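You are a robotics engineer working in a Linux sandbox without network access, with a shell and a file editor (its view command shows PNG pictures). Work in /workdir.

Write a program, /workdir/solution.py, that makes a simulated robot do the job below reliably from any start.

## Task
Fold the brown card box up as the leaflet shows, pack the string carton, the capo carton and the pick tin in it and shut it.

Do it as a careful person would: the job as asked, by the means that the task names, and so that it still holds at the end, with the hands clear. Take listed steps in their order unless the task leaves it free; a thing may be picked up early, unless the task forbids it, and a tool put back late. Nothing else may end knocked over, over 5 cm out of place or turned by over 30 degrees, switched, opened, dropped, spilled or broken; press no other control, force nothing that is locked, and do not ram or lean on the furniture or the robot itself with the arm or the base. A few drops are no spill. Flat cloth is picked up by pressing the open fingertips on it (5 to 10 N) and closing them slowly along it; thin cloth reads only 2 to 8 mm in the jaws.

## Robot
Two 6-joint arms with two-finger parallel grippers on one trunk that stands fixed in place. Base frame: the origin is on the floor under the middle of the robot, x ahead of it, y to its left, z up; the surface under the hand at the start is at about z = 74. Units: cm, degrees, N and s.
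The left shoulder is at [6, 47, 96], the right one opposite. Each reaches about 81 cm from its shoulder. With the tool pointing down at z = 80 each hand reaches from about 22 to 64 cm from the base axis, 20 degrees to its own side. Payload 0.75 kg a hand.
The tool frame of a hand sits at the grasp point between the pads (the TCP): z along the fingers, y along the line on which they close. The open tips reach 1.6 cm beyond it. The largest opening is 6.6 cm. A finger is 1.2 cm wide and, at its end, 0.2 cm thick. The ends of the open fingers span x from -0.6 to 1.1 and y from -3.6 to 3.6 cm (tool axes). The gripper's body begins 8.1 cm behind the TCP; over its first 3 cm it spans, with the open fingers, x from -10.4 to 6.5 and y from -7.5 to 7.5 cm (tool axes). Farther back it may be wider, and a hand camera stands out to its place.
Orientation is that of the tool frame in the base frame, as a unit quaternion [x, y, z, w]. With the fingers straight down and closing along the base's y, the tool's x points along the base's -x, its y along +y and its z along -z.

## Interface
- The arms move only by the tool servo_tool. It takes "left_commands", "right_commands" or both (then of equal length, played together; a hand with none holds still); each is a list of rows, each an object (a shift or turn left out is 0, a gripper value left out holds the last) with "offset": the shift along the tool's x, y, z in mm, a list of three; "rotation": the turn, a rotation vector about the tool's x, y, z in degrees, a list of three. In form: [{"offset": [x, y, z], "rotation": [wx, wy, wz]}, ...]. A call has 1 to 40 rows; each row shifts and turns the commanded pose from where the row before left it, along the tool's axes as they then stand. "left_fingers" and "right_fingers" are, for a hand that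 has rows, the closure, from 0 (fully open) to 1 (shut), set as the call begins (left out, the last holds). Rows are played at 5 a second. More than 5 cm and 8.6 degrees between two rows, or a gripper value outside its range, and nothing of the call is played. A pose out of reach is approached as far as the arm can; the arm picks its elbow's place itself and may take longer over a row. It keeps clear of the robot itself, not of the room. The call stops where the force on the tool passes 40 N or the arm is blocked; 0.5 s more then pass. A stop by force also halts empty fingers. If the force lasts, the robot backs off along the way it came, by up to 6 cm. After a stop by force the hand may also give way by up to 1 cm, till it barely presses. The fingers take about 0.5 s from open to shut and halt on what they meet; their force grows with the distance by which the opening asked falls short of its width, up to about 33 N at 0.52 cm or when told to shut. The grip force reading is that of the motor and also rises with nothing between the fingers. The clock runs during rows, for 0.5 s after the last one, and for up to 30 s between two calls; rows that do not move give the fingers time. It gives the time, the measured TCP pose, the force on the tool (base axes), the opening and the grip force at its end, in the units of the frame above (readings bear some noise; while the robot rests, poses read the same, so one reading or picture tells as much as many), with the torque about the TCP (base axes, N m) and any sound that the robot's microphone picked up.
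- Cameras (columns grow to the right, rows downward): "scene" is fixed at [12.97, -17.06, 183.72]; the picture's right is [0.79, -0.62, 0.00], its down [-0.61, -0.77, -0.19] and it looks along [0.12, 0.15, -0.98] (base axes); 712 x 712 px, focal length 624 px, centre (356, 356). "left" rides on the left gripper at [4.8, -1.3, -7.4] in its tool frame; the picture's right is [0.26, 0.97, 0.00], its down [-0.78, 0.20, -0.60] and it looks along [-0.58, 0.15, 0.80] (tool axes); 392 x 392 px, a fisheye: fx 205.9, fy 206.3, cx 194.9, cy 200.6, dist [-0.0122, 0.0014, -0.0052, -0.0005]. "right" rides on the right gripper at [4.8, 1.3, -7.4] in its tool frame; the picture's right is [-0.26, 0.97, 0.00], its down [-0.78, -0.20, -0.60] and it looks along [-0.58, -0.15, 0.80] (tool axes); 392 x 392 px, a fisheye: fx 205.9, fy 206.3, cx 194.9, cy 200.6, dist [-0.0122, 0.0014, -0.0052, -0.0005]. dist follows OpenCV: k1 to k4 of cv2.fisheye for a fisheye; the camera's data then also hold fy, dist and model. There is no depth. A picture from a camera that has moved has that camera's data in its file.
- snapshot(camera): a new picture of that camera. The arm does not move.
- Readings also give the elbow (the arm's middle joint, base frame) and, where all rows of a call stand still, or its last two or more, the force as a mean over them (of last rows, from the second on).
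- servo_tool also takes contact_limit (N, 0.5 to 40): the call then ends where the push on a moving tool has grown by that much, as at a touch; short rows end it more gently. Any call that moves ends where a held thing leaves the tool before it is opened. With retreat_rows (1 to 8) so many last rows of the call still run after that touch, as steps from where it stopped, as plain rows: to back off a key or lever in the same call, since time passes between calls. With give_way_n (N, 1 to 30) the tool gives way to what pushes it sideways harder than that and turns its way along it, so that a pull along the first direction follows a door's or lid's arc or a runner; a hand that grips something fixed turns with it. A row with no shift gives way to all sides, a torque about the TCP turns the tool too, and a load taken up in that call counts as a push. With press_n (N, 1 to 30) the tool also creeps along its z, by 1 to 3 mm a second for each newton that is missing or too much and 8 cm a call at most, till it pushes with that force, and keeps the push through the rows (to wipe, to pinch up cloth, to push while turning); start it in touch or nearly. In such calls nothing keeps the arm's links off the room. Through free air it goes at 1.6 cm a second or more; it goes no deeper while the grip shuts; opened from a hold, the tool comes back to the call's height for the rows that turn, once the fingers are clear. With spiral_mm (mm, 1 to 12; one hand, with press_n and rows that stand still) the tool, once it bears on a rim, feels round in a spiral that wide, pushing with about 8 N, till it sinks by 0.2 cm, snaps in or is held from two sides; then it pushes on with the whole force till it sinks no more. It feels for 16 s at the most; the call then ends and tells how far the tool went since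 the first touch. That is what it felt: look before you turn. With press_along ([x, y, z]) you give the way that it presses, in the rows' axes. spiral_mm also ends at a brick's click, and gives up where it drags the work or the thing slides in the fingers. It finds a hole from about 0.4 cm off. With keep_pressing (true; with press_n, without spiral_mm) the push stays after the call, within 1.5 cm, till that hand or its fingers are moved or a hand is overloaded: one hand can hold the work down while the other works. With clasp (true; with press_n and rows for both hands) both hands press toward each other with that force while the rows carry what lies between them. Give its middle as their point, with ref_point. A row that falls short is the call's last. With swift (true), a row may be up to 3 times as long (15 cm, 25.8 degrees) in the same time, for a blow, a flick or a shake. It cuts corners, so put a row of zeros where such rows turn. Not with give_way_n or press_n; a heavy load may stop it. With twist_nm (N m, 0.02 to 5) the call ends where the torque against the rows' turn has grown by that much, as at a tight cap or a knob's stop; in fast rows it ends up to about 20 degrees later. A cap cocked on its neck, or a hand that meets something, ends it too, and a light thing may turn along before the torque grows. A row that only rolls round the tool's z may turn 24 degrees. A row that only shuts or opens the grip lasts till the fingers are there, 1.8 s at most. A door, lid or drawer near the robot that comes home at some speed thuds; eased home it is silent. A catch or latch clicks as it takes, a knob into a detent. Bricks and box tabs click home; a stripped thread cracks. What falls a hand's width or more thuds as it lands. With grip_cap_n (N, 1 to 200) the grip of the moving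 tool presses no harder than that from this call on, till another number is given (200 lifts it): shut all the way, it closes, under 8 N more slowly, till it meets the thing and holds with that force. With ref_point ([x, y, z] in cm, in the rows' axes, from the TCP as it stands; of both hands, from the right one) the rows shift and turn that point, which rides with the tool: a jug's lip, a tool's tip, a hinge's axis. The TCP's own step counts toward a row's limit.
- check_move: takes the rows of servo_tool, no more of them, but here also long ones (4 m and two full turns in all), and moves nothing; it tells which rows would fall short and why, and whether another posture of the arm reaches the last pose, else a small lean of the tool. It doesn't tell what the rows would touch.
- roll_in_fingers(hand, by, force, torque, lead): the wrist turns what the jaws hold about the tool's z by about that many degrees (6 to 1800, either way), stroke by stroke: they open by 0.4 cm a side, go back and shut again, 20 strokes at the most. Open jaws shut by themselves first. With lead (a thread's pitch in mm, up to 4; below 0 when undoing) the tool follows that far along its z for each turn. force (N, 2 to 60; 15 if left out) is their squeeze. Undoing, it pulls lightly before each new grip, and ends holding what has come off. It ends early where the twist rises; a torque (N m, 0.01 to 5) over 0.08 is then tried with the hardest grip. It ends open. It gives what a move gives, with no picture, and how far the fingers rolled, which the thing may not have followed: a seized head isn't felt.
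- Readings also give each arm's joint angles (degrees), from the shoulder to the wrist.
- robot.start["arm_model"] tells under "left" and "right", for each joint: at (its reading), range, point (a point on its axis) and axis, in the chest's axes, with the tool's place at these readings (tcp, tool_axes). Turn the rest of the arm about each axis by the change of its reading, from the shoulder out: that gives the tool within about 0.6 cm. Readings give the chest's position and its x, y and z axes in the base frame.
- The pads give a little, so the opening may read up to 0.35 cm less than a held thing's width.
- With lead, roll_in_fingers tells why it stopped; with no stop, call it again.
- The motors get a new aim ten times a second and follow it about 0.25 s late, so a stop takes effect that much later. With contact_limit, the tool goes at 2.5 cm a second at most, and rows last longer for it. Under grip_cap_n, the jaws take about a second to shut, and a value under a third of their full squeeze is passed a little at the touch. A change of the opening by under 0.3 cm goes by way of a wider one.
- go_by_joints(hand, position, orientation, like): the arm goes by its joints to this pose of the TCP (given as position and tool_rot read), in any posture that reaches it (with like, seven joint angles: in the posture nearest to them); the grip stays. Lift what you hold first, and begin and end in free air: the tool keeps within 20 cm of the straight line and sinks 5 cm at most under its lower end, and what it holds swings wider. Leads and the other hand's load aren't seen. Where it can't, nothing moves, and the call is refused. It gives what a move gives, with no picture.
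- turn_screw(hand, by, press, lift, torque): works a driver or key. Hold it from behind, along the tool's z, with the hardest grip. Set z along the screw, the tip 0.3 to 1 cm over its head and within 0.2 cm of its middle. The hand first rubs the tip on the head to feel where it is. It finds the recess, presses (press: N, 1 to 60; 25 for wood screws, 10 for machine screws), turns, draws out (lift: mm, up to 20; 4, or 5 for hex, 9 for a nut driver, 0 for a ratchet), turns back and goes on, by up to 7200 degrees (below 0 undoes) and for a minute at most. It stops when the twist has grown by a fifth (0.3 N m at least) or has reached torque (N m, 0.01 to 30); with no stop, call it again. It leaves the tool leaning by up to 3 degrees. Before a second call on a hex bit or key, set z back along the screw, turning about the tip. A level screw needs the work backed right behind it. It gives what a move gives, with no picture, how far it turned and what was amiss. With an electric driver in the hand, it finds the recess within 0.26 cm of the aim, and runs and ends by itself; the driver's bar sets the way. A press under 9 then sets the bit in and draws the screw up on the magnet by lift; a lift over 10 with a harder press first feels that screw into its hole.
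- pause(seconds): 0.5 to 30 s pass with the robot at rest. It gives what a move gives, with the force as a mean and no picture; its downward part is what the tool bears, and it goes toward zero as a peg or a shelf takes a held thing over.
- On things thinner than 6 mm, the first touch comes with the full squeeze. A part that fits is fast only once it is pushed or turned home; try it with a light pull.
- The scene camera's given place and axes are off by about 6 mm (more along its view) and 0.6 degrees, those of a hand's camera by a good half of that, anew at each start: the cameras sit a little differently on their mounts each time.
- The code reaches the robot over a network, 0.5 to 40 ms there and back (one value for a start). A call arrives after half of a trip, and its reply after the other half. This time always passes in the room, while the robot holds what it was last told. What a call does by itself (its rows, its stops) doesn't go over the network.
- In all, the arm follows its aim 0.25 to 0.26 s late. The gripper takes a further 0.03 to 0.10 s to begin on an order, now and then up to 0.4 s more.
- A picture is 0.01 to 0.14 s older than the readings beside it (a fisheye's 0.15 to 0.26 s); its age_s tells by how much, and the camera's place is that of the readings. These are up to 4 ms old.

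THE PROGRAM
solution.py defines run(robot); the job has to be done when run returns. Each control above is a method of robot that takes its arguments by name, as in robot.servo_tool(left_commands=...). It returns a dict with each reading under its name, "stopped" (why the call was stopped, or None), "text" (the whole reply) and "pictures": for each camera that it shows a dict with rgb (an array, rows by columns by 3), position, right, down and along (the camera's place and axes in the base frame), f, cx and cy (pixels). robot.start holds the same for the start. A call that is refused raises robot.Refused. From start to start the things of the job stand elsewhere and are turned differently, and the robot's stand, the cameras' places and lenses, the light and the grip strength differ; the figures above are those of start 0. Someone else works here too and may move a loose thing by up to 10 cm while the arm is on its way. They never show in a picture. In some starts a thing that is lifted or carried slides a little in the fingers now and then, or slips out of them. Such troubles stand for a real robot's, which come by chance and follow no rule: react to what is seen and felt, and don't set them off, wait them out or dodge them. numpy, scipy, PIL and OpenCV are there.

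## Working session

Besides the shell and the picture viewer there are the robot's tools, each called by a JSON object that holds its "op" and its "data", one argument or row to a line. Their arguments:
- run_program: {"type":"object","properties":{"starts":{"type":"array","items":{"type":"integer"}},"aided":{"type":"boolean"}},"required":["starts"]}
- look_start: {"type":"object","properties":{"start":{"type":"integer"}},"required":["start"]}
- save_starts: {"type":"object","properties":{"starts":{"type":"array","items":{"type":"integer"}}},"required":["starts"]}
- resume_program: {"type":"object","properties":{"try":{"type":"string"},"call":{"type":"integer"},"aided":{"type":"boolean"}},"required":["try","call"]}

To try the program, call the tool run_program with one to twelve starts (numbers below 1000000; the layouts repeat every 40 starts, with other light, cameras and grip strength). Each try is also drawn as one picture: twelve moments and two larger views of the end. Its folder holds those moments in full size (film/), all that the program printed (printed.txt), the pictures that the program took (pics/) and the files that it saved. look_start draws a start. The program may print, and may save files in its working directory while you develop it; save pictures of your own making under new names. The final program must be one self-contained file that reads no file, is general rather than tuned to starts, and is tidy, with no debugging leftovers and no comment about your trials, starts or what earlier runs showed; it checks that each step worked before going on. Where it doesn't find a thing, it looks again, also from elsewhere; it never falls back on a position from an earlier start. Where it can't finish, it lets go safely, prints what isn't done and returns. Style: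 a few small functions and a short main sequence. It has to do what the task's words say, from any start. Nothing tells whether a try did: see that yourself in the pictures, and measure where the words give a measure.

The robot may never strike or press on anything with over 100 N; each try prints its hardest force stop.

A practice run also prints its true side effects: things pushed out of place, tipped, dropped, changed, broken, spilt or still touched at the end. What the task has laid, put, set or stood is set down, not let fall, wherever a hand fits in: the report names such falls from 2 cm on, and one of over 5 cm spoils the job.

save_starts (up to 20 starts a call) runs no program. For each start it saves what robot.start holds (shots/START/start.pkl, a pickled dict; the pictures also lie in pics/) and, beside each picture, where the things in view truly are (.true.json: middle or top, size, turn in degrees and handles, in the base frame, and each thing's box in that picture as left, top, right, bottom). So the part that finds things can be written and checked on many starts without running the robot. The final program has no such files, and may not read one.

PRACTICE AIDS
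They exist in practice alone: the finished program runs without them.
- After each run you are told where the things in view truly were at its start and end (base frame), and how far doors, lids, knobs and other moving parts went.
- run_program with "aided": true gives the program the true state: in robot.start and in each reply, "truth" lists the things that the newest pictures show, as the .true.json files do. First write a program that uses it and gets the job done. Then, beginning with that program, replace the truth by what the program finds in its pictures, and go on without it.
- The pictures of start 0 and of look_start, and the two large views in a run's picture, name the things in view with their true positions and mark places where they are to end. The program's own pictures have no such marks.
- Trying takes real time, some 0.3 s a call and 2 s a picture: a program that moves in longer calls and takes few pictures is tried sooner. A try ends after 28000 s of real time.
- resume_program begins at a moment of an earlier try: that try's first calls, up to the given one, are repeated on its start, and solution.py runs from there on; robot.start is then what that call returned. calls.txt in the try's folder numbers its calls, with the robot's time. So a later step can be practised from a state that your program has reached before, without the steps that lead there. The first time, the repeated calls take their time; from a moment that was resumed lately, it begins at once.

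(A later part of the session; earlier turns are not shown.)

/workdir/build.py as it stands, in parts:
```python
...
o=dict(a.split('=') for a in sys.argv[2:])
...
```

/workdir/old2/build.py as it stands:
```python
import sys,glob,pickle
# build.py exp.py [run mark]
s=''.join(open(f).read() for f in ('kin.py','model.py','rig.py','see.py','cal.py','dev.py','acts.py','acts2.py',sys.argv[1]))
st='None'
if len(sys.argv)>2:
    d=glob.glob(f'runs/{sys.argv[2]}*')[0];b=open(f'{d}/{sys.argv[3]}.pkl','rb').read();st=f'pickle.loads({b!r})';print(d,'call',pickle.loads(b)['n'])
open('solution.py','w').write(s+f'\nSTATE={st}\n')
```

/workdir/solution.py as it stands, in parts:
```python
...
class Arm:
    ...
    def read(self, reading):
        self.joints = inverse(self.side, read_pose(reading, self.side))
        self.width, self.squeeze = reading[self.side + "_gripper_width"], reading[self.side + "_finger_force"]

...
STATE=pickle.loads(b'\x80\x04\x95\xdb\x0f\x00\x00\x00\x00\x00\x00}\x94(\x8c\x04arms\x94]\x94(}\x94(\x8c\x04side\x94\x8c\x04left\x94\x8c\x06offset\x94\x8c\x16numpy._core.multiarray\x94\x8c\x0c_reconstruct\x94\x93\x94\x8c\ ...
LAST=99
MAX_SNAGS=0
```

```bash
cd /workdir && tail -c +29001 src/c_job.py; cat src/z_dev.py; cat build.py
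```

```text
# ================= development harness =================
import pickle, sys, time, traceback
np.set_printoptions(precision=2, suppress=True, linewidth=220)
def log(*a, f='log.txt'):
    with open(f, 'a') as h: print(*a, file=h)
def brief(*a): log(*a); log(*a, f='brief.txt')
NAMES = {'right side':'near side','left side':'far side','right front ear':'near front ear','left front ear':'far front ear','right back ear':'near back ear','left back ear':'far back ear','front wall':'front','wall top':'top','inner wall':'inner','back wall':'back','lid':'lid','lid flap':'flap','right lid wing':'near wing','left lid wing':'far wing'}
def abbr(k): return ''.join(w[0] for w in k.split()) if ' ' in k else k
class Spy:
    def __init__(s, robot):
        s.robot, s.n, s.Refused, s.start, s.ang, s.things, s.last, s.box, s.t = robot, 0, robot.Refused, robot.start, {}, {}, {}, None, 0
        s.note(robot.start)
    def note(s, r):
        s.r = r; s.t = r.get('t', s.t)
        for t in r.get('truth', []):
            s.things[t['name']] = t
            if t['name'] == 'brown card box': s.box = (*t['centre'][:2], t['yaw'] % 360, t['tilt'])
        for t in r.get('truth', []):
            k = NAMES.get(t['name'][15:])
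            if k and s.box:
                if not 90 < s.box[2] < 270: k = k.replace('near', 'X').replace('far', 'near').replace('X', 'far')
                s.ang[k] = t['now']
    def __getattr__(s, name):
        def call(**k):
            s.n += 1
            try: r = getattr(s.robot, name)(**k)
            except s.Refused as e: brief('  ! refused', s.n, name, str(e)[:200]); raise
            s.note(r)
            for l in r['text'].split('\n'):
                if any(w in l for w in ('stopped', 'reach', 'sound', 'hear', 'click', 'clear', 'left the')): brief('  !', s.n, l[:200])
            return r
        return call
    def news(s):
        d = {abbr(k): round(v) for k, v in s.ang.items() if abs(v - s.last.get(k, 0)) > 1}
        s.last.update({k: v for k, v in s.ang.items() if abbr(k) in d})
        o = ' '.join(f'{k}={v}' for k, v in d.items())
        if s.box and s.box != s.last.get('box'): o += ' box(%.1f,%.1f,%.0f,%.0f)' % s.box; s.last['box'] = s.box
        for k in ('string carton', 'capo carton', 'pick tin'):
            t = s.things.get(k)
            if t and np.linalg.norm(np.array(t['centre']) - s.last.get(k, 0)) > 0.3:
                s.last[k] = np.array(t['centre']); o += f" {k[:4]}{s.last[k]}y{t['yaw']:.0f}" + (f"t{t['tilt']:.0f}" if t.get('tilt') else '')
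        return o
def caller():
    fs = [f for f in traceback.extract_stack()[:-2] if f.name not in ('play', 'move', 'travel', 'grip', '<lambda>', 'logged_look', 'confirm')]
    return f'{fs[-1].name}:{fs[-1].lineno}'
_play = Rig.play
def play(job, rows, **o):
    try: _play(job, rows, **o)
    finally:
        S = job.robot; B = job.box.pose; out = f'{S.n} {caller()} '
        for a in rows:
            T = np.linalg.inv(B) @ a.pose
            tips = [apply(T, TIP + [0, e * a.width / 2, 0]) for e in ((1, -1) if a.width > 1 else (0,))]
            out += f"{a.side[0].upper()}{''.join(map(str, tips))} e{B[:3,:3].T @ (a.pose - a.aim)[:3,3]} F{(B[:3,:3].T @ S.r[a.side + '_wrist_force']).round().astype(int)} w{a.width:.2f}/{a.squeeze:.0f} "
        log(out.replace('  ', ' ').replace('[ ', '[').replace(' ]', ']'), S.news())
Rig.play = play
_picture = Rig.picture
def picture(job, arm=None):
    p = _picture(job, arm)
    if not hasattr(p, 'n'): p.n = job.robot.n; p.name = arm.side if arm else 'scene'; POSES[p.n] = (p.name, p.pose, job.box.pose, dict(job.box.angles), dict(job.robot.ang)); pickle.dump(POSES, open('poses.pkl', 'wb'))
    return p
POSES = {}
Rig.picture = picture
_look, _locate_box, _locate = look, locate_box, Item.locate
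def locate_box(box, pictures, hinges):
    box.count = _locate_box(box, pictures, hinges); return box.count
def logged_look(job, arm, states=({},)):
    before = job.box.pose; t0 = time.process_time()
    try: _look(job, arm, states)
    finally:
        S, B = job.robot, job.box.pose
        err = np.array([B[0,3]-S.box[0], B[1,3]-S.box[1], (heading(B[:,1])-90-S.box[2]+180)%360-180]) if S.box else ''
        (brief if states[0] else log)(f'{S.n} LOOK {caller()} n={job.box.count} moved{slide(before, B)} err{err}', *(f'{abbr(k)} {job.box.angles[k]:.1f}/{S.ang.get(k, -1):.1f}' for k in states[0]), f'cpu{time.process_time()-t0:.1f}', S.news())
look = logged_look
def locate(item, picture):
    ok = _locate(item, picture); t = SPY[0].things.get(item.name)
    log(f'{picture.n} locate {item.name} {picture.name} {ok}', *((item.place, round(heading(item.pose[:,0])), 'err', item.place[:2] - t['centre'][:2] if t else '', round((heading(item.pose[:,0]) - t['yaw'] + 90) % 180 - 90) if t else '') if ok else ()))
    return ok
Item.locate = locate
_back_off = back_off
def back_off(job):
    e = sys.exc_info(); brief('  SNAG', job.robot.n, repr(e[1])[:150], [f'{f.name}:{f.lineno}' for f in traceback.extract_tb(e[2])[1:4]])
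    job.snags += 1
    if job.snags > MAX_SNAGS: raise Unfinished('dev: too many snags')
    _back_off(job)
SPY = []
def run(robot):
    if STATE: robot.start['pictures'] = {k: dict(position=[0,0,0], right=[1,0,0], down=[0,1,0], along=[0,0,1]) for k in (*SIGN, 'scene')}
    S = Spy(robot); SPY.append(S); job = Job(S); job.snags = 0; first = 0
    if STATE:
        for a, d in zip(job.arms, STATE['arms']): a.__dict__.update(d); a.read(robot.start)
        job.box.pose, job.box.angles, job.scene_pose, first, S.n, S.box = STATE['pose'], STATE['angles'], STATE['scene'], STATE['next'], STATE['n'], S.box or STATE['box']
        S.ang = {**STATE['ang'], **S.ang}
        for it, p in zip(job.goods, STATE['goods']): it.pose = p
        job.lead, job.rear = job.arms if STATE['lead'] == 'left' else job.arms[::-1]
    t0 = time.time()
    try:
        for i, step in list(enumerate(plan(job)))[first:LAST + 1]:
            log(f'--- {i}', step[0].__name__, *[getattr(a, 'name', a) for a in step[1:]])
            attempt(job, *step)
            pickle.dump(dict(arms=[a.__dict__ for a in job.arms], pose=job.box.pose, angles=job.box.angles, scene=job.scene_pose, next=i + 1, n=S.n, ang=S.ang, box=S.box, goods=[it.pose for it in job.goods], lead=job.lead.side), open(f'mark{i}.pkl', 'wb'))
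            brief(f'DONE {i}', step[0].__name__, *[getattr(a, 'name', a) for a in step[1:]], f'call {S.n} t{S.t:.0f} real{time.time()-t0:.0f}')
            if i == 0: brief(*(f'{a.offset} {a.shift}' for a in job.arms))
    except Unfinished as e:
        brief('UNFINISHED', e)
    S.snapshot(camera='scene')
    brief('END', ' '.join(f'{abbr(k)}={v:.0f}' for k, v in S.ang.items() if abs(v) > 0.5))
# build.py final | build.py dev [last=N] [snags=N] [from=RUN:MARK] [x=extra.py]
import sys,glob,pickle
o=dict(a.split('=') for a in sys.argv[2:])
s=''.join(open('src/'+f).read() for f in ('a_kin.py','b_see.py','c_job.py'))
if sys.argv[1]=='dev':
    s+=open('src/z_dev.py').read();st='None'
    if 'from' in o:
        r,m=o['from'].split(':');d=glob.glob(f'runs/{r}*')[0];b=open(f'{d}/mark{m}.pkl','rb').read();st=f'pickle.loads({b!r})';print(d,'call',pickle.loads(b)['n'])
    s+=f"\nSTATE={st}\nLAST={o.get('last',99)}\nMAX_SNAGS={o.get('snags',6)}\n"
    if 'x' in o: s+=open(o['x']).read()
open('solution.py','w').write(s);compile(s,'solution.py','exec')
```

{"op": "resume_program", "data": {
  "try": "052_start1",
  "call": 265,
  "aided": true
}}

```text
start 1: the program ran to its end; ended at 597 s after 37 calls; force stops 0; side effects: order box is still touched; order box inner is still touched; picture: runs/053_start1/film.png
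truly, at the start (base frame, cm): brown card box middle [41.7, 3.3, 74.1], turned 157.0 degrees; string carton middle [35.3, -41.7, 74.8], turned 155.0 degrees; brown card box inside top [41.7, 3.2, 74.3], turned 157.0 degrees; capo carton middle [63.2, -30.3, 74.8], turned -77.0 degrees; pick tin middle [44.2, 36.2, 74.8], turned -19.0 degrees; brown card box lid flap middle [29.2, -26.6, 74.1], turned to 0.0 degrees (shut 90.0, open 0.0); brown card box lid middle [33.2, -17.1, 74.1], turned to 0.0 degrees (shut 90.0, open 0.0); brown card box left lid wing middle [43.4, -21.7, 74.1], turned to 0.0 degrees (shut 90.0, open 0.0); brown card box right side middle [30.4, 8.1, 74.1], turned to 0.0 degrees (shut 90.0, open 0.0); brown card box right lid wing middle [22.7, -13.0, 74.1], turned to 0.0 degrees (shut 90.0, open 0.0); brown card box back wall middle [37.4, -7.1, 74.1], turned to -0.0 degrees (shut 90.0, open 0.0); brown card box right back ear middle [26.0, -2.3, 74.1], turned to 0.0 degrees (shut 90.0, open 0.0); brown card box left back ear middle [48.7, -11.8, 74.1], turned to 0.0 degrees (shut 90.0, open 0.0); brown card box right front ear middle [34.8, 18.5, 74.1], turned to -0.0 degrees (shut 90.0, open 0.0); brown card box front wall middle [46.1, 13.8, 74.1], turned to -0.0 degrees (shut 90.0, open 0.0); brown card box wall top middle [47.3, 16.5, 74.1], turned to -0.0 degrees (shut 90.0, open 0.0)
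truly, at the end (base frame, cm): brown card box middle [38.5, 2.3, 74.1], turned 175.0 degrees; string carton middle [35.3, -41.7, 74.8], turned 155.0 degrees; brown card box inside top [38.5, 2.1, 74.3], turned 175.0 degrees; capo carton middle [63.2, -30.3, 74.8], turned -77.0 degrees; pick tin middle [38.3, 41.4, 74.8], turned -18.0 degrees; brown card box wall top middle [38.9, 6.6, 77.6], turned to 39.0 degrees (shut 90.0, open 0.0); brown card box front wall middle [39.1, 8.9, 75.9], turned to 139.2 degrees (shut 90.0, open 0.0); brown card box inner wall middle [38.7, 4.0, 76.3], turned to 32.2 degrees (shut 90.0, open 0.0); brown card box back wall middle [37.6, -9.0, 74.2], turned to 0.1 degrees (shut 90.0, open 0.0); brown card box left side middle [50.8, 1.2, 74.6], turned to 9.5 degrees (shut 90.0, open 0.0); brown card box left front ear middle [51.7, 12.4, 74.6], turned to 0.1 degrees (shut 90.0, open 0.0); brown card box right side middle [26.3, 3.3, 74.2], turned to 0.1 degrees (shut 90.0, open 0.0); brown card box right back ear middle [25.3, -7.9, 74.2], turned to 0.1 degrees (shut 90.0, open 0.0); brown card box left back ear middle [49.8, -10.0, 74.6], turned to -0.0 degrees (shut 90.0, open 0.0); brown card box lid middle [36.6, -19.8, 74.2], turned to -0.1 degrees (shut 90.0, open 0.0); brown card box right front ear middle [27.3, 14.6, 74.2], turned to 0.1 degrees (shut 90.0, open 0.0)
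truly, parts that move: brown card box lid flap turns from 90 (shut) to 0 (open) degrees: 0 at the start, 0 to 0.2 on the way, 0.2 at the end; brown card box lid turns from 90 (shut) to 0 (open) degrees: 0 at the start, -0.1 to 0.1 on the way, -0.1 at the end; brown card box left lid wing turns from 90 (shut) to 0 (open) degrees: 0 at the start, 0 to 0.3 on the way, 0.3 at the end; brown card box right side turns from 90 (shut) to 0 (open) degrees: 0 at the start, 0 to 0.1 on the way, 0.1 at the end; brown card box right lid wing turns from 90 (shut) to 0 (open) degrees: 0 at the start, 0 to 0.2 on the way, 0.2 at the end; brown card box back wall turns from 90 (shut) to 0 (open) degrees: -0 at the start, -0.1 to 0.2 on the way, 0.1 at the end; brown card box right back ear turns from 90 (shut) to 0 (open) degrees: 0 at the start, 0 to 0.1 on the way, 0.1 at the end; brown card box left back ear turns from 90 (shut) to 0 (open) degrees: 0 at the start, 0 to 0 on the way, -0 at the end
```

```bash
cd /workdir && ./B 3; ls runs/05*; cat B L
```

```text
== runs/052_start1
DONE 0 calibrate call 52 t105 real96
[-0.48 -0.26  0.24  3.38 -2.2  -2.01] [ 0.03  0.25 -0.06] [-0.62 -0.54  0.71  0.17  0.23  3.16] [ 0.04 -0.14 -0.02]
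DONE 1 make_room call 68 t137 real119
  SNAG 79 Snag("the box isn't where it should be") ['fold_up:937', 'shift_box:739', 'logged_look:1252']
  SNAG 97 Snag("the box isn't where it should be") ['fold_up:937', 'shift_box:739', 'logged_look:1252']
156 LOOK gauge:961 n=463 moved[-0.41 -0.08  1.1 ] err[ 0.28 -0.41 -0.43] fs 86.6/85.4 cpu1.9 
DONE 2 fold_up far side call 156 t281 real287
204 LOOK gauge:961 n=476 moved[-0.15 -0.13 -0.35] err[ 0.23 -0.54 -0.62] ns 89.7/88.6 cpu2.7 
DONE 3 fold_up near side call 204 t372 real383
DONE 4 fold_ears front call 236 t453 real466
DONE 5 fold_ears back call 265 t528 real544
268 LOOK close_front:1042 n=491 moved[0.   0.   0.01] err[ 0.19 -0.54 -0.31] front -0.2/0.0 top 0.1/-0.1 inner 0.1/0.1 cpu2.7 
  SNAG 296 Snag("the front wall isn't in the jaws") ['close_front:1049', 'roll_over_ears:1018', 'expect:588']
UNFINISHED dev: too many snags
END ns=90 nbe=89 fbe=87 nfe=90 front=90 top=97 inner=62 fs=90 ffe=90
== runs/052_start32
DONE 0 calibrate call 52 t103 real94
[ 0.81  0.08  0.18 -0.62 -0.25  0.88] [-0.03  0.04  0.11] [-0.41 -0.14  0.38  0.31  1.56  0.82] [-0.03 -0.09  0.07]
DONE 1 make_room call 63 t130 real113
109 LOOK gauge:961 n=476 moved[-0.51 -0.17  1.3 ] err[-0.53 -0.36 -0.71] fs 86.9/85.2 cpu1.8 
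DONE 2 fold_up far side call 109 t218 real207
154 LOOK gauge:961 n=505 moved[-0.1  -0.08 -0.15] err[-0.56 -0.43  0.13] ns 90.2/90.1 cpu2.2 
DONE 3 fold_up near side call 154 t310 real299
DONE 4 fold_ears front call 185 t386 real370
DONE 5 fold_ears back call 219 t461 real451
222 LOOK close_front:1042 n=427 moved[-0.    0.    0.01] err[-0.49 -0.38 -0.57] front 0.5/-0.6 top -0.5/0.2 inner -0.6/0.3 cpu2.4 
  SNAG 254 Snag("the front wall isn't in the jaws") ['close_front:1049', 'roll_over_ears:1018', 'expect:588']
  ! 255 left hand out of reach, approached as far as the arm can: row 1 (row 1: the arm can't take that pose from this posture; short by 0.0 cm and 3.0 degrees)
  ! 256 right hand out of reach, approached as far as the arm can: row 1 (row 1: the arm can't take that pose from this posture; short by 0.0 cm and 4.0 degrees)
  SNAG 259 Snag("the box isn't where it should be") ['close_front:1041', 'shift_box:731', 'logged_look:1252']
284 LOOK close_front:1042 n=338 moved[ 0.08 -0.06 -0.17] err[-0.43 -0.39  0.02] front 47.3/49.1 top 21.7/52.0 inner 68.0/34.2 cpu3.6 
  SNAG 303 Snag("the front wall isn't in the jaws") ['close_front:1049', 'roll_over_ears:1018', 'expect:588']
UNFINISHED dev: too many snags
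END front=89 ns=90 top=96 nfe=90 fs=90 inner=64 ffe=89 nbe=88 fbe=88
== runs/053_start1
268 LOOK close_front:1069 n=289 moved[ 0.01  0.   -0.03] err[ 0.24 -0.52 -0.5 ] front -0.6/-0.0 top -0.0/0.0 inner 0.1/0.0 cpu2.7 
  ! 301 stopped in row 1 (left hand): the held thing left the tool; the commanded pose is now the measured one
  SNAG 301 Slip('stopped in row 1 (left hand): the held thing left the tool; the commanded pose is now the measured one') ['close_front:1076', 'roll_over_ears:1043', 'move:280']
UNFINISHED dev: too many snags
END front=139 top=39 inner=32 fs=10
runs/050_start32:
brief.txt
calls.txt
film
film.png
log.txt
pics
poses.pkl
printed.txt
solution.py

runs/051_start32:
brief.txt
calls.txt
film
film.png
log.txt
mark0.pkl
mark1.pkl
mark2.pkl
mark3.pkl
pics
poses.pkl
printed.txt
solution.py

runs/052_start1:
brief.txt
calls.txt
film
film.png
log.txt
mark0.pkl
mark1.pkl
mark2.pkl
mark3.pkl
mark4.pkl
mark5.pkl
pics
poses.pkl
printed.txt
solution.py

runs/052_start32:
brief.txt
calls.txt
film
film.png
log.txt
mark0.pkl
mark1.pkl
mark2.pkl
mark3.pkl
mark4.pkl
mark5.pkl
pics
poses.pkl
printed.txt
solution.py

runs/053_start1:
brief.txt
calls.txt
film
film.png
log.txt
pics
poses.pkl
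printed.txt
solution.py
#!/bin/bash
# B [n]: briefs of the last n runs
for d in $(ls -d runs/* | tail -${1:-1}); do echo "== $d"; cut -c1-200 $d/brief.txt; done
#!/bin/bash
# L [run] [step]: the log of one step
d=$(ls -d runs/${1}* | tail -1)
if [ -n "$2" ]; then awk -v s="$2" '/^--- /{on=($2==s)} on' $d/log.txt; else cat $d/log.txt; fi | cut -c1-230
```

```bash
cd /workdir && python3 build.py dev snags=0 from=052_start32:5
```

```text
runs/052_start32 call 219
```

{"op": "resume_program", "data": {
  "try": "052_start32",
  "call": 219,
  "aided": true
}}

```text
start 32: the program ran to its end; ended at 551 s after 49 calls; force stops 1, the hardest at 40 N; side effects: order box is still touched; order box inner is still touched; picture: runs/054_start32/film.png
truly, at the start (base frame, cm): brown card box middle [35.5, 6.3, 74.1], turned 168.0 degrees; string carton middle [36.6, -40.9, 74.8], turned -72.0 degrees; brown card box inside top [35.5, 6.1, 74.3], turned 168.0 degrees; capo carton middle [50.9, -27.3, 74.8], turned -43.0 degrees; pick tin middle [30.6, 34.7, 74.8], turned -61.0 degrees; brown card box front wall middle [37.8, 17.4, 74.1], turned to -0.0 degrees (shut 90.0, open 0.0); brown card box right side middle [23.5, 8.8, 74.1], turned to 0.0 degrees (shut 90.0, open 0.0); brown card box wall top middle [38.4, 20.3, 74.1], turned to -0.0 degrees (shut 90.0, open 0.0); brown card box right front ear middle [25.8, 19.8, 74.1], turned to -0.0 degrees (shut 90.0, open 0.0); brown card box back wall middle [33.2, -4.8, 74.1], turned to -0.0 degrees (shut 90.0, open 0.0); brown card box left side middle [47.6, 3.8, 74.1], turned to 0.0 degrees (shut 90.0, open 0.0); brown card box inner wall middle [39.0, 23.2, 74.1], turned to -0.0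 degrees (shut 90.0, open 0.0); brown card box lid middle [31.0, -15.4, 74.1], turned to 0.0 degrees (shut 90.0, open 0.0); brown card box left front ear middle [49.8, 14.8, 74.1], turned to -0.0 degrees (shut 90.0, open 0.0); brown card box right lid wing middle [19.9, -13.5, 74.1], turned to 0.0 degrees (shut 90.0, open 0.0); brown card box right back ear middle [21.2, -2.3, 74.1], turned to 0.0 degrees (shut 90.0, open 0.0)
truly, at the end (base frame, cm): brown card box middle [39.7, 1.4, 74.1], turned 171.0 degrees; string carton middle [36.6, -40.9, 74.8], turned -72.0 degrees; brown card box inside top [39.7, 1.2, 74.3], turned 171.0 degrees; capo carton middle [51.5, -40.9, 74.8], turned 0.0 degrees; pick tin middle [30.6, 34.7, 74.8], turned -61.0 degrees; brown card box left front ear middle [48.4, 7.1, 77.3], turned to 118.2 degrees (shut 90.0, open 0.0); brown card box inner wall middle [40.5, 6.6, 80.3], turned to 58.1 degrees (shut 90.0, open 0.0); brown card box wall top middle [40.9, 9.3, 79.8], turned to 20.9 degrees (shut 90.0, open 0.0); brown card box back wall middle [38.0, -9.8, 74.2], turned to 0.3 degrees (shut 90.0, open 0.0); brown card box front wall middle [41.0, 9.7, 76.8], turned to 95.0 degrees (shut 90.0, open 0.0); brown card box left back ear middle [45.7, -8.1, 77.4], turned to 87.3 degrees (shut 90.0, open 0.0); brown card box right back ear middle [31.1, -5.8, 77.4], turned to 89.0 degrees (shut 90.0, open 0.0); brown card box left side middle [49.8, -0.2, 76.7], turned to 77.2 degrees (shut 90.0, open 0.0); brown card box right side middle [29.5, 2.9, 76.7], turned to 76.4 degrees (shut 90.0, open 0.0); brown card box right front ear middle [33.2, 9.7, 77.4], turned to 111.4 degrees (shut 90.0, open 0.0); brown card box lid middle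 [36.4, -20.5, 74.2], turned to -0.4 degrees (shut 90.0, open 0.0)
truly, parts that move: brown card box front wall turns from 90 (shut) to 0 (open) degrees: -0 at the start, -4.2 to 95.3 on the way, 95 at the end; brown card box right side turns from 90 (shut) to 0 (open) degrees: 0 at the start, 0 to 154.4 on the way, 76.4 at the end; brown card box wall top turns from 90 (shut) to 0 (open) degrees: -0 at the start, -0.8 to 20.9 on the way, 20.9 at the end; brown card box right front ear turns from 90 (shut) to 0 (open) degrees: -0 at the start, -56.9 to 111.4 on the way, 111.4 at the end; brown card box back wall turns from 90 (shut) to 0 (open) degrees: -0 at the start, -0.6 to 0.5 on the way, 0.3 at the end; brown card box left side turns from 90 (shut) to 0 (open) degrees: 0 at the start, 0 to 145.6 on the way, 77.2 at the end; brown card box inner wall turns from 90 (shut) to 0 (open) degrees: -0 at the start, -0 to 58.1 on the way, 58.1 at the end; brown card box lid turns from 90 (shut) to 0 (open) degrees: 0 at the start, -0.4 to 0.8 on the way, -0.4 at the end
```

```bash
cd /workdir && ./B 1; ./L 054; echo; ./L 052_start32 6 | head -45
```

```text
== runs/054_start32
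222 LOOK close_front:1069 n=429 moved[0. 0. 0.] err[-0.45 -0.34 -0.04] front 0.8/-0.5 top -0.8/0.2 inner -0.8/0.2 cpu1.7 
  ! 267 stopped in row 2 (left hand): the force on the tool passed its limit at 40 N (the readings are from after the stop); the commanded pose is now the measured one
  SNAG 267 Snag('stopped in row 2 (left hand): the force on the tool passed its limit at 40 N (the readings are from after the stop); the commanded pose is now t ['close_front:1076', 'roll_over_ears:1
UNFINISHED dev: too many snags
END front=95 ns=76 top=21 nfe=111 fs=77 inner=58 ffe=118 nbe=89 fbe=87
--- 6 close_front
220 withdraw:598 L[11.66 -24.5  23.97] e[0.2 -0.38 0.12] F[-6 3 1] w0.00/14 R[5.05 28.34 23.68][4.76 30.82 23.69] e[-0.28 0.06 -0.17] F[-4 -5 1] w2.50/0  ns=88 nfe=55 fs=86 ffe=89 nbe=89 fbe=88 box(39.0,2.1,172,0) stri[ 36.6 -40.9
222 LOOK shift_box:765 n=426 moved[-0.04  0.04 -1.38] err[-0.46 -0.35 -0.04] cpu1.0 
222 LOOK close_front:1069 n=429 moved[0. 0. 0.] err[-0.45 -0.34 -0.04] front 0.8/-0.5 top -0.8/0.2 inner -0.8/0.2 cpu1.7 
223 pinch_rim:898 L[-4.72 -20.76  6.85][-4.71 -14.22  6.77] e[0.27 -0.23 -0.19] F[9 -4 0] w6.54/0  
225 LOOK pinch_rim:899 n=313 moved[-0.05 -0.03  0.1 ] err[-0.51 -0.37  0.06] cpu1.2 
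226 pinch_rim:902 L[-4.87 -20.35  0.73][-4.87 -13.82  0.91] e[0.13 0.21 -0.02] F[-1 2 2] w6.54/0  
227 settle:306 L[-4.87 -20.61  0.6][-4.87 -14.07  0.78] e[0.13 -0.04 -0.15] F[5 -2 2] w6.54/0  
228 settle:306 L[-4.88 -20.47  0.59][-4.87 -13.93  0.83] e[0.12 0.09 -0.13] F[1 -1 -4] w6.54/0  
229 settle:306 L[-5.08 -20.7  0.79][-5.12 -14.16  0.96] e[-0.1 -0.13 0.04] F[0 0 -4] w6.54/0  
230 press:309 L[-5.45 -20.59  0.03][-5.48 -14.05  0.25] e[-0.45 -0.03 0.11] F[0 0 3] w6.54/0  
231 press:312 L[-5.43 -20.63 -0.08][-5.47 -14.11  0.13] e[0.01 -0.05 -0.12] F[6 -2 8] w6.53/0  
232 pinch_rim:905 L[-5.51 -20.21 -0.05][-5.56 -14.83  0.13] e[-0.08 -0.2 -0.11] F[3 0 8] w5.38/5   box(39.1,2.2,172,0)
233 prise:917 L[-5.37 -20.17 -0.13][-5.33 -14.94  0.18] e[-0.34 -0.04 0.07] F[-12  1  8] w5.24/2   box(39.0,2.2,172,0)
234 prise:919 L[-5.08 -18.36  2.43][-5.1 -15.32  0.18] e[-0.1  0.12 -0.42] F[2 -6 16] w3.78/0  ffe=91 box(38.9,1.7,173,0)
235 prise:921 L[-5.1 -18.73  2.78][-5.13 -15.32  0.2] e[-0.12 -0.05 -0.25] F[-3 4 4] w4.28/0  ffe=92
236 rise:317 L[-4.97 -18.79  6.8][-4.99 -15.34  4.15] e[0.12 -0.03 -0.02] F[0 0 -4] w4.35/0  ffe=89 box(38.9,1.8,173,0)
237 pinch_rim:898 L[-5.18 -20.74  7.11][-5.24 -14.18  7.14] e[-0.21 -0.22 0.13] F[-2 2 2] w6.56/0  
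239 LOOK pinch_rim:899 n=310 moved[-0.09 -0.41  0.68] err[-0.5  -0.47 -0.26] cpu1.5 
240 pinch_rim:902 L[-5.27 -20.68  0.94][-5.28 -14.12  1.17] e[-0.27 -0.11 0.22] F[-2 2 3] w6.56/0  
241 settle:306 L[-5.19 -20.64  0.64][-5.21 -14.08  0.86] e[-0.19 -0.07 -0.09] F[-1 0 2] w6.56/0  
242 settle:306 L[-4.68 -20.76  0.62][-4.71 -14.2  0.8] e[0.28 -0.18 -0.14] F[-4 2 -2] w6.56/0  
243 settle:306 L[-5.17 -20.55  0.96][-5.14 -14.   1.19] e[-0.14 0.01 0.24] F[-8 4 -4] w6.56/0  
244 press:309 L[-4.97 -20.62 -0.08][-4.91 -14.08  0.13] e[0.07 -0.05 -0.] F[-2 0 4] w6.55/0   box(38.9,1.7,173,0)
245 press:312 L[-5.02 -20.65 -0.1][-4.93 -14.08  0.11] e[-0.03 -0.01 -0.02] F[3 -2 10] w6.57/0  
246 pinch_rim:905 L[-5.  -20.19 -0.06][-4.92 -14.6  0.11] e[-0.02 -0.04 0.] F[-1 0 13] w5.59/9   box(38.9,1.8,173,0)
247 prise:917 L[-4.98 -20.19 -0.15][-4.91 -14.61  0.12] e[0.05 0.02 0.05] F[0 -6 22] w5.59/10  
248 prise:919 L[-5.08 -18.81  3.25][-5.1 -14.73  0.23] e[-0.1  0.05 -0.04] F[5 -12 20] w5.08/12  top=4 inner=35 ffe=107 box(39.0,1.6,173,0)
249 prise:921 L[-5.11 -19.08  3.57][-5.12 -14.62  0.2] e[-0.12 -0.02 0.09] F[5 -4 7] w5.59/0  top=-1 inner=15 ffe=109 box(39.1,1.5,173,0)
250 rise:317 L[-5.13 -19.   7.65][-5.14 -14.46  4.21] e[-0.02 0.12 0.04] F[-3 1 -4] w5.70/0  ffe=89 box(39.1,1.4,173,0)
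251 close_front:1072 L[-5.31 -24.84  8.45][-5.33 -18.21  8.44] e[-0.3  0.12 0.45] F[-10  5 -2] w6.63/0  
252 hold:890 R[0.25 4.76 1.01] e[0.24 0.25 -0.13] F[2 2 2] w0.00/16  
253 settle:306 R[0.01 4.29 1.08] e[0.01 -0.2 -0.06] F[4 5 2] w0.00/15  
254 press:309 R[0.03 4.23 0.18] e[0.03 -0.27 0.04] F[4 6 7] w0.00/15   box(39.1,1.5,173,0)
255 press:312 R[-0.08 4.13 0.12] e[-0.1 -0.09 -0.06] F[2 6 25] w0.00/16   box(39.2,1.6,173,0)
257 LOOK close_front:1074 n=309 moved[ 0.31 -0.12  0.16] err[-0.49 -0.4  -0.1 ] cpu1.0 
258 roll_over_ears:1032 L[-5.39 -21.52  0.84] e[-0.38 0.13 0.36] F[-1 0 2] w0.00/11  
259 roll_over_ears:1035 L[-5.37 -12.33  8.27] e[-0.35 0.02 0.39] F[-2 -2 3] w0.00/10  front=50 ns=68 top=10 nfe=71 inner=37
260 roll_over_ears:1037 L[-5.14 -13.4  6.05][-5.12 -12.16  8.24] e[-0.12 0.19 0.33] F[1 -2 4] w2.52/0  front=54 top=9 nfe=73 inner=34
261 roll_over_ears:1037 L[-5.09 -14.68  3.77][-5.06 -12.17  8.13] e[-0.07 0.18 0.21] F[0 -1 5] w5.03/0  inner=33
262 roll_over_ears:1038 L[-5.16 -9.19 4.25][-5.13 -6.68 8.55] e[-0.14 -0.09 0.04] F[7 -6 5] w4.98/0  front=90 ns=70 nfe=94 inner=31 ffe=90
263 roll_over_ears:1040 L[-5.23 -9.21 4.38][-5.19 -5.7  7.9] e[-0.2 -0.17 0.18] F[2 -6 -2] w4.98/0  front=92 ns=73 top=13 nfe=98 inner=42 ffe=111
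264 roll_over_ears:1040 L[-5.28 -9.03 4.6][-5.27 -4.73 7.1] e[-0.27 -0.  0.5] F[10 -9 7] w4.97/0  front=95 ns=74 top=20 nfe=107 fs=79 inner=48 ffe=123 box(39.3,1.6,173,0)
265 roll_over_ears:1040 L[-5.32 -9.13 5.16][-5.31 -4.51 6.73] e[-0.3 -0.17 1.37] F[14 -16 16] w4.88/0  nfe=109 inner=53
266 roll_over_ears:1040 L[-5.61 -8.96 5.56][-5.56 -4.29 6.47] e[-0.55 -0.06 2.39] F[18 -20 23] w4.76/0  ns=76 nfe=110 fs=78 inner=56 box(39.4,1.5,172,0)
  ! 267 stopped in row 2 (left hand): the force on the tool passed its limit at 40 N (the readings are from after the stop); the commanded pose is now the measured one
267 roll_over_ears:1040 L[-5.99 -8.91 5.74][-5.93 -3.94 6.39] e[0. 0. 0.] F[-8 5 4] w5.01/0  top=21 inner=58 ffe=118 box(39.7,1.4,171,0)
  SNAG 267 Snag('stopped in row 2 (left hand): the force on the tool passed its limit at 40 N (the readings are from after the stop); the commanded pose is now t ['close_front:1076', 'roll_over_ears:1040', 'move:280']
UNFINISHED dev: too many snags
END front=95 ns=76 top=21 nfe=111 fs=77 inner=58 ffe=118 nbe=89 fbe=87

--- 6 close_front
220 withdraw:583 L[11.73 -24.49 23.96] e[0.28 -0.36 0.11] F[-5 2 1] w0.00/16 R[5.07 28.37 23.71][4.78 30.87 23.71] e[-0.27 0.11 -0.15] F[-3 -5 0] w2.52/0  
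222 LOOK shift_box:731 n=429 moved[-0.07  0.11  0.08] err[-0.49 -0.38 -0.58] cpu1.2 
222 LOOK close_front:1042 n=427 moved[-0.    0.    0.01] err[-0.49 -0.38 -0.57] front 0.5/-0.6 top -0.5/0.2 inner -0.6/0.3 cpu2.4 
223 pinch_rim:874 L[-4.67 -20.58  6.9][-4.66 -13.98  6.84] e[0.33 -0.02 -0.13] F[6 -1 2] w6.60/0  
225 LOOK pinch_rim:875 n=307 moved[-0.03 -0.03  0.04] err[-0.52 -0.41 -0.53] cpu1.3 
226 pinch_rim:878 L[-4.87 -20.41  0.8][-4.9 -13.82  1.] e[0.11 0.18 0.06] F[-1 1 3] w6.60/0  
227 settle:291 L[-4.85 -20.6  0.55][-4.87 -14.01  0.75] e[0.15 -0.01 -0.18] F[0 1 2] w6.60/0  
228 settle:291 L[-4.92 -20.54  0.78][-4.88 -13.95  0.98] e[0.1 0.05 0.05] F[8 -3 2] w6.60/0  
229 settle:291 L[-5.23 -20.53  0.74][-5.21 -13.93  0.99] e[-0.21 0.05 0.03] F[6 -2 2] w6.60/0  
230 press:294 L[-5.08 -20.63 -0.06][-5.06 -14.07  0.14] e[-0.08 -0.05 0.01] F[10 -4 8] w6.57/0  
231 press:297 L[-5.11 -20.61 -0.07][-5.1 -14.06  0.14] e[-0.04 0.02 -0.01] F[10 -4 12] w6.56/0  
232 pinch_rim:881 L[-5.26 -20.18 -0.1][-5.27 -14.51  0.12] e[-0.2 -0.01 -0.03] F[1 1 11] w5.68/10   box(39.1,2.3,174,0)
233 prise:893 L[-5.21 -20.16 -0.15][-5.19 -14.93  0.15] e[-0.2 -0.2  0.07] F[-6 0 13] w5.24/2   box(39.1,2.2,174,0)
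234 prise:895 L[-5.19 -18.55  3.29][-5.22 -15.03  0.67] e[-0.22 -0.03 0.18] F[-4 -1 23] w4.39/12  top=2 inner=38 box(39.1,1.8,174,0)
235 prise:897 L[-5.18 -18.53  3.16][-5.2 -14.58  0.22] e[-0.19 0.21 -0.11] F[-4 3 6] w4.92/0  front=-2 top=-4 inner=9 ffe=100 box(39.0,1.5,174,1)
236 rise:302 L[-5.24 -18.44  7.35][-5.26 -14.44  4.37] e[-0.06 0.12 0.17] F[-11  9 -3] w4.99/0  front=-1 top=-2 inner=13 ffe=90 box(39.0,1.5,174,0)
237 close_front:1045 L[-5.37 -25.2  8.07][-5.4 -18.61  8.08] e[-0.37 -0.26 0.08] F[-8 4 -3] w6.59/0  
238 hold:866 R[0.35 4.7 0.73] e[0.34 0.19 -0.41] F[-1 0 3] w0.00/16  
239 settle:291 R[0.07 4.54 1.02] e[0.07 0.03 -0.11] F[3 3 -1] w0.00/16  
240 press:294 R[-0.03 4.44 0.17] e[-0.02 -0.06 0.03] F[5 6 7] w0.00/16  front=0
241 press:297 R[-0.03 4.42 0.12] e[-0.01 -0.03 -0.05] F[5 7 22] w0.00/15  
243 LOOK close_front:1047 n=312 moved[-0.01 -0.64  0.15] err[-0.53 -0.35 -0.38] cpu1.5 
244 roll_over_ears:1008 L[-5.32 -21.93  0.61] e[-0.31 -0.27 0.12] F[0 1 2] w0.00/3   box(39.0,1.6,174,0)
245 roll_over_ears:1011 L[-5.49 -12.52  8.16] e[-0.48 -0.17 0.26] F[-2 0 3] w0.00/3  front=51 top=8 inner=33
246 roll_over_ears:1013 L[-5.34 -13.67  6.01][-5.32 -12.43  8.18] e[-0.33 -0.08 0.28] F[-3 -1 4] w2.50/1  front=53
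247 roll_over_ears:1013 L[-5.32 -14.82  3.76][-5.27 -12.36  8.08] e[-0.3  0.01 0.19] F[0 -1 3] w4.97/0  top=7 inner=32
248 roll_over_ears:1014 L[-5.38 -9.34 4.23][-5.32 -6.84 8.55] e[-0.34 -0.24 0.03] F[7 -5 4] w4.99/0  front=90 inner=30
249 roll_over_ears:1016 L[-5.42 -9.39 4.2][-5.38 -5.88 7.74] e[-0.39 -0.36 -0.] F[1 -6 -2] w4.99/0  top=15 inner=43
250 roll_over_ears:1016 L[-5.53 -9.24 4.37][-5.51 -4.92 6.89] e[-0.51 -0.2  0.28] F[7 -9 4] w5.00/0  top=29 nfe=91 inner=46 ffe=91
251 roll_over_ears:1016 L[-5.4 -8.97 4.19][-5.39 -4.23 5.79] e[-0.38 0.05 0.41] F[6 -7 4] w5.01/0  top=45
252 roll_over_ears:1016 L[-5.36 -8.9  3.71][-5.35 -3.95 4.66] e[-0.34 0.14 0.55] F[7 -8 5] w5.04/1  top=59 ffe=94
253 roll_over_ears:1016 L[-5.36 -8.89 2.75][-5.36 -3.83 3.25] e[-0.35 0.18 0.58] F[8 -10  6] w5.08/1  top=73 fs=87
254 roll_over_ears:1017 L[-5.87 -8.68 2.68][-5.87 -6.91 2.73] e[-0.82 0.66 0.91] F[-8 5 5] w1.77/20  front=89 top=95 nfe=90 fs=90 inner=65 ffe=90 box(39.2,1.4,173,0)
  SNAG 254 Snag("the front wall isn't in the jaws") ['close_front:1049', 'roll_over_ears:1018', 'expect:588']
  ! 255 left hand out of reach, approached as far as the arm can: row 1 (row 1: the arm can't take that pose from this posture; short by 0.0 cm and 3.0 degrees)
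255 back_off:1149 L[-5.82 -9.19 2.65][-5.82 -6.19 2.75] e[0. 0. 0.] F[1 1 0] w3.00/1  top=92 inner=57
  ! 256 right hand out of reach, approached as far as the arm can: row 1 (row 1: the arm can't take that pose from this posture; short by 0.0 cm and 4.0 degrees)
256 back_off:1149 R[-0.15 3.04 0.84][-0.15 4.1  0.27] e[0. 0. 0.] F[-1 -2 1] w1.20/0  inner=55 box(39.2,1.5,173,0)
257 withdraw:583 L[12.64 -26.64 22.33][12.32 -23.64 22.31] e[1.19 -0.37 -1.54] F[-6 6 0] w3.02/0 R[5.95 29.72 20.54][5.82 30.92 20.56] e[0.59 1.39 -3.31] F[-4 -5 0] w1.20/0  front=51 top=52 inner=34 box(35.9,4.5,176,0)
259 LOOK shift_box:731 n=333 moved[-3.07  2.97  1.99] err[-0.5  -0.38 -0.39] cpu2.5 
  SNAG 259 Snag("the box isn't where it should be") ['close_front:1041', 'shift_box:731', 'logged_look:1252']
260 back_off:1149 L[8.51 -24.93 22.31][8.19 -20.74 22.29] e[0.04 -0.01 -0.02] F[-1 1 1] w4.20/0  
261 back_off:1151 L[8.51 -24.93 22.31][8.19 -20.74 22.29] e[0.04 -0.01 -0.02] F[-1 1 0] w4.20/0  
262 back_off:1152 L[7.56 -24.85 24.25][7.23 -20.66 24.22] e[0.25 -0.34 0.38] F[6 -2 -2] w4.20/0  
```

View /workdir/runs/054_start32/film.png

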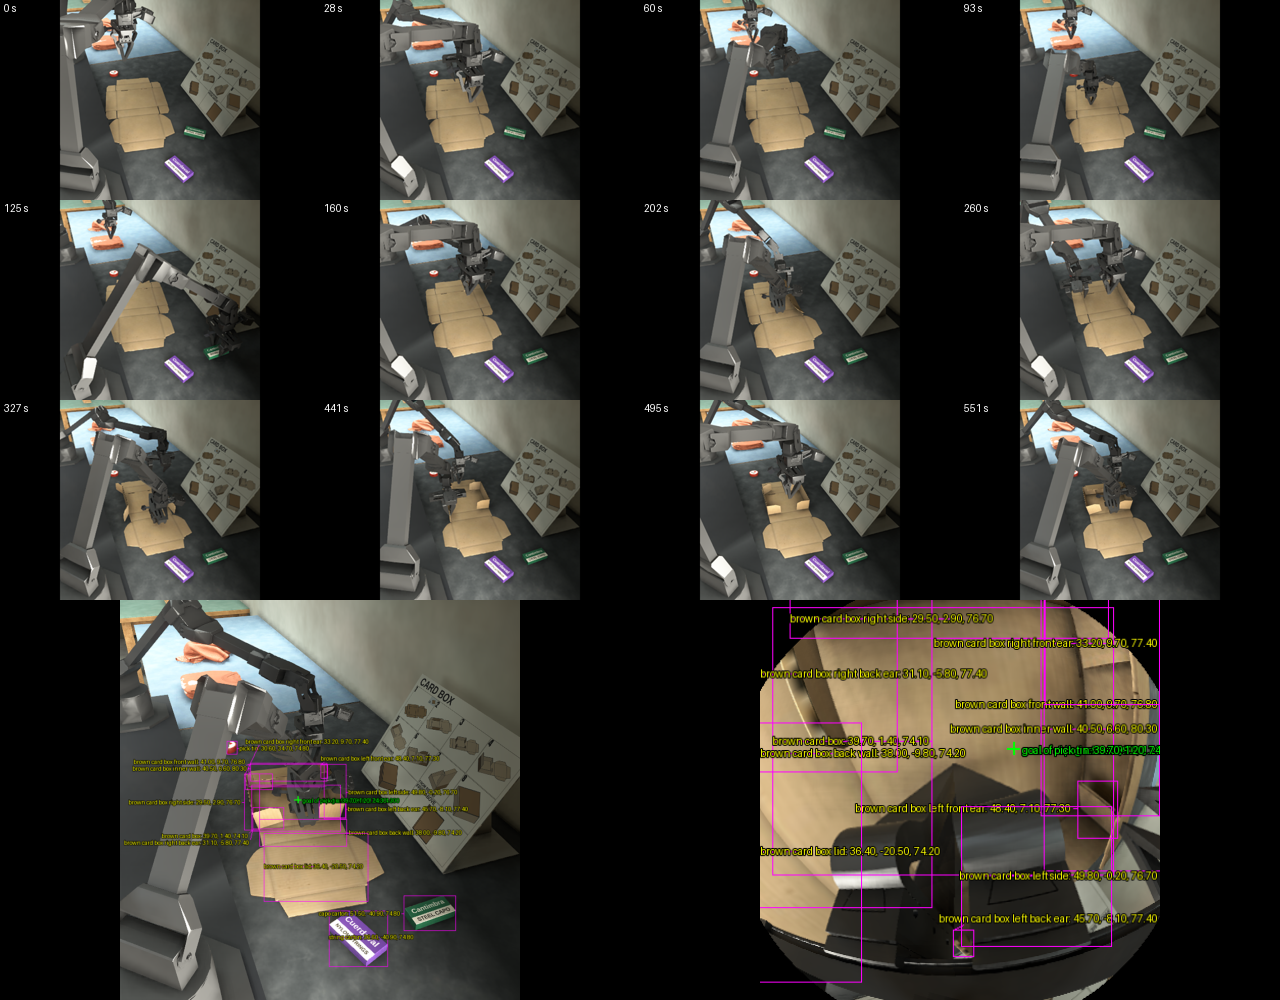

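```bash
cd /workdir && python3 - <<'E'
s=open('src/z_dev.py').read()
s=s.replace("        job.lead, job.rear = job.arms if STATE['lead'] == 'left' else job.arms[::-1]\n","        job.lead, job.rear = job.arms if STATE['lead'] == 'left' else job.arms[::-1]\n        if FIRST is not None: first = FIRST; job.box.angles.update({k: v for k, v in S.ang.items() if abs(v - job.box.angles[k]) > 8})\n")
open('src/z_dev.py','w').write(s)
s=open('build.py').read()
s=s.replace("\\nMAX_SNAGS=","\\nFIRST={o.get('first')}\\nMAX_SNAGS=")
open('build.py','w').write(s)
E
python3 build.py dev snags=0 from=052_start32:5 first=4; grep -n "FIRST" solution.py | cut -c1-150
```

```text
runs/052_start32 call 219
1309:        if FIRST is not None: first = FIRST; job.box.angles.update({k: v for k, v in S.ang.items() if abs(v - job.box.angles[k]) > 8})
1325:FIRST=4
```

{"op": "resume_program", "data": {
  "try": "052_start32",
  "call": 219,
  "aided": true
}}

```text
start 32: the program ran to its end; ended at 634 s after 90 calls; force stops 0; side effects: order box is still touched; order box front is still touched; order box inner is still touched; picture: runs/055_start32/film.png
truly, at the start (base frame, cm): brown card box middle [35.5, 6.3, 74.1], turned 168.0 degrees; string carton middle [36.6, -40.9, 74.8], turned -72.0 degrees; brown card box inside top [35.5, 6.1, 74.3], turned 168.0 degrees; capo carton middle [50.9, -27.3, 74.8], turned -43.0 degrees; pick tin middle [30.6, 34.7, 74.8], turned -61.0 degrees; brown card box front wall middle [37.8, 17.4, 74.1], turned to -0.0 degrees (shut 90.0, open 0.0); brown card box right side middle [23.5, 8.8, 74.1], turned to 0.0 degrees (shut 90.0, open 0.0); brown card box wall top middle [38.4, 20.3, 74.1], turned to -0.0 degrees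 (shut 90.0, open 0.0); brown card box right front ear middle [25.8, 19.8, 74.1], turned to -0.0 degrees (shut 90.0, open 0.0); brown card box back wall middle [33.2, -4.8, 74.1], turned to -0.0 degrees (shut 90.0, open 0.0); brown card box left side middle [47.6, 3.8, 74.1], turned to 0.0 degrees (shut 90.0, open 0.0); brown card box inner wall middle [39.0, 23.2, 74.1], turned to -0.0 degrees (shut 90.0, open 0.0); brown card box lid middle [31.0, -15.4, 74.1], turned to 0.0 degrees (shut 90.0, open 0.0); brown card box left front ear middle [49.8, 14.8, 74.1], turned to -0.0 degrees (shut 90.0, open 0.0); brown card box right lid wing middle [19.9, -13.5, 74.1], turned to 0.0 degrees (shut 90.0, open 0.0); brown card box right back ear middle [21.2, -2.3, 74.1], turned to 0.0 degrees (shut 90.0, open 0.0)
truly, at the end (base frame, cm): brown card box middle [38.3, 0.9, 74.1], turned 175.0 degrees; string carton middle [36.6, -40.9, 74.8], turned -72.0 degrees; brown card box inside top [38.3, 0.7, 74.3], turned 175.0 degrees; capo carton middle [51.5, -40.9, 74.8], turned 0.0 degrees; pick tin middle [30.6, 34.7, 74.8], turned -61.0 degrees; brown card box left front ear middle [45.9, 8.6, 76.8], turned to 89.1 degrees (shut 90.0, open 0.0); brown card box inner wall middle [39.0, 7.6, 78.3], turned to 83.7 degrees (shut 90.0, open 0.0); brown card box front wall middle [39.2, 9.8, 76.8], turned to 83.8 degrees (shut 90.0, open 0.0); brown card box back wall middle [37.3, -10.4, 74.2], turned to 0.1 degrees (shut 90.0, open 0.0); brown card box wall top middle [39.2, 9.8, 79.7], turned to 50.9 degrees (shut 90.0, open 0.0); brown card box left back ear middle [44.3, -8.2, 76.8], turned to 87.0 degrees (shut 90.0, open 0.0); brown card box right back ear middle [30.8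, -6.8, 76.8], turned to 88.7 degrees (shut 90.0, open 0.0); brown card box left side middle [48.0, 0.0, 76.8], turned to 89.1 degrees (shut 90.0, open 0.0); brown card box right side middle [28.7, 1.8, 76.8], turned to 89.6 degrees (shut 90.0, open 0.0); brown card box right front ear middle [32.4, 9.8, 76.8], turned to 89.4 degrees (shut 90.0, open 0.0); brown card box lid middle [36.3, -21.1, 74.2], turned to -0.1 degrees (shut 90.0, open 0.0)
truly, parts that move: brown card box front wall turns from 90 (shut) to 0 (open) degrees: -0 at the start, -0.5 to 90.6 on the way, 83.8 at the end; brown card box right side turns from 90 (shut) to 0 (open) degrees: 0 at the start, 0 to 90.6 on the way, 89.6 at the end; brown card box wall top turns from 90 (shut) to 0 (open) degrees: -0 at the start, -1.2 to 81.7 on the way, 50.9 at the end; brown card box right front ear turns from 90 (shut) to 0 (open) degrees: -0 at the start, -0 to 152.2 on the way, 89.4 at the end; brown card box back wall turns from 90 (shut) to 0 (open) degrees: -0 at the start, -0.1 to 0.3 on the way, 0.1 at the end; brown card box left side turns from 90 (shut) to 0 (open) degrees: 0 at the start, 0 to 89.1 on the way, 89.1 at the end; brown card box inner wall turns from 90 (shut) to 0 (open) degrees: -0 at the start, -0 to 83.7 on the way, 83.7 at the end; brown card box lid turns from 90 (shut) to 0 (open) degrees: 0 at the start, -0.1 to 0.1 on the way, -0.1 at the end
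```

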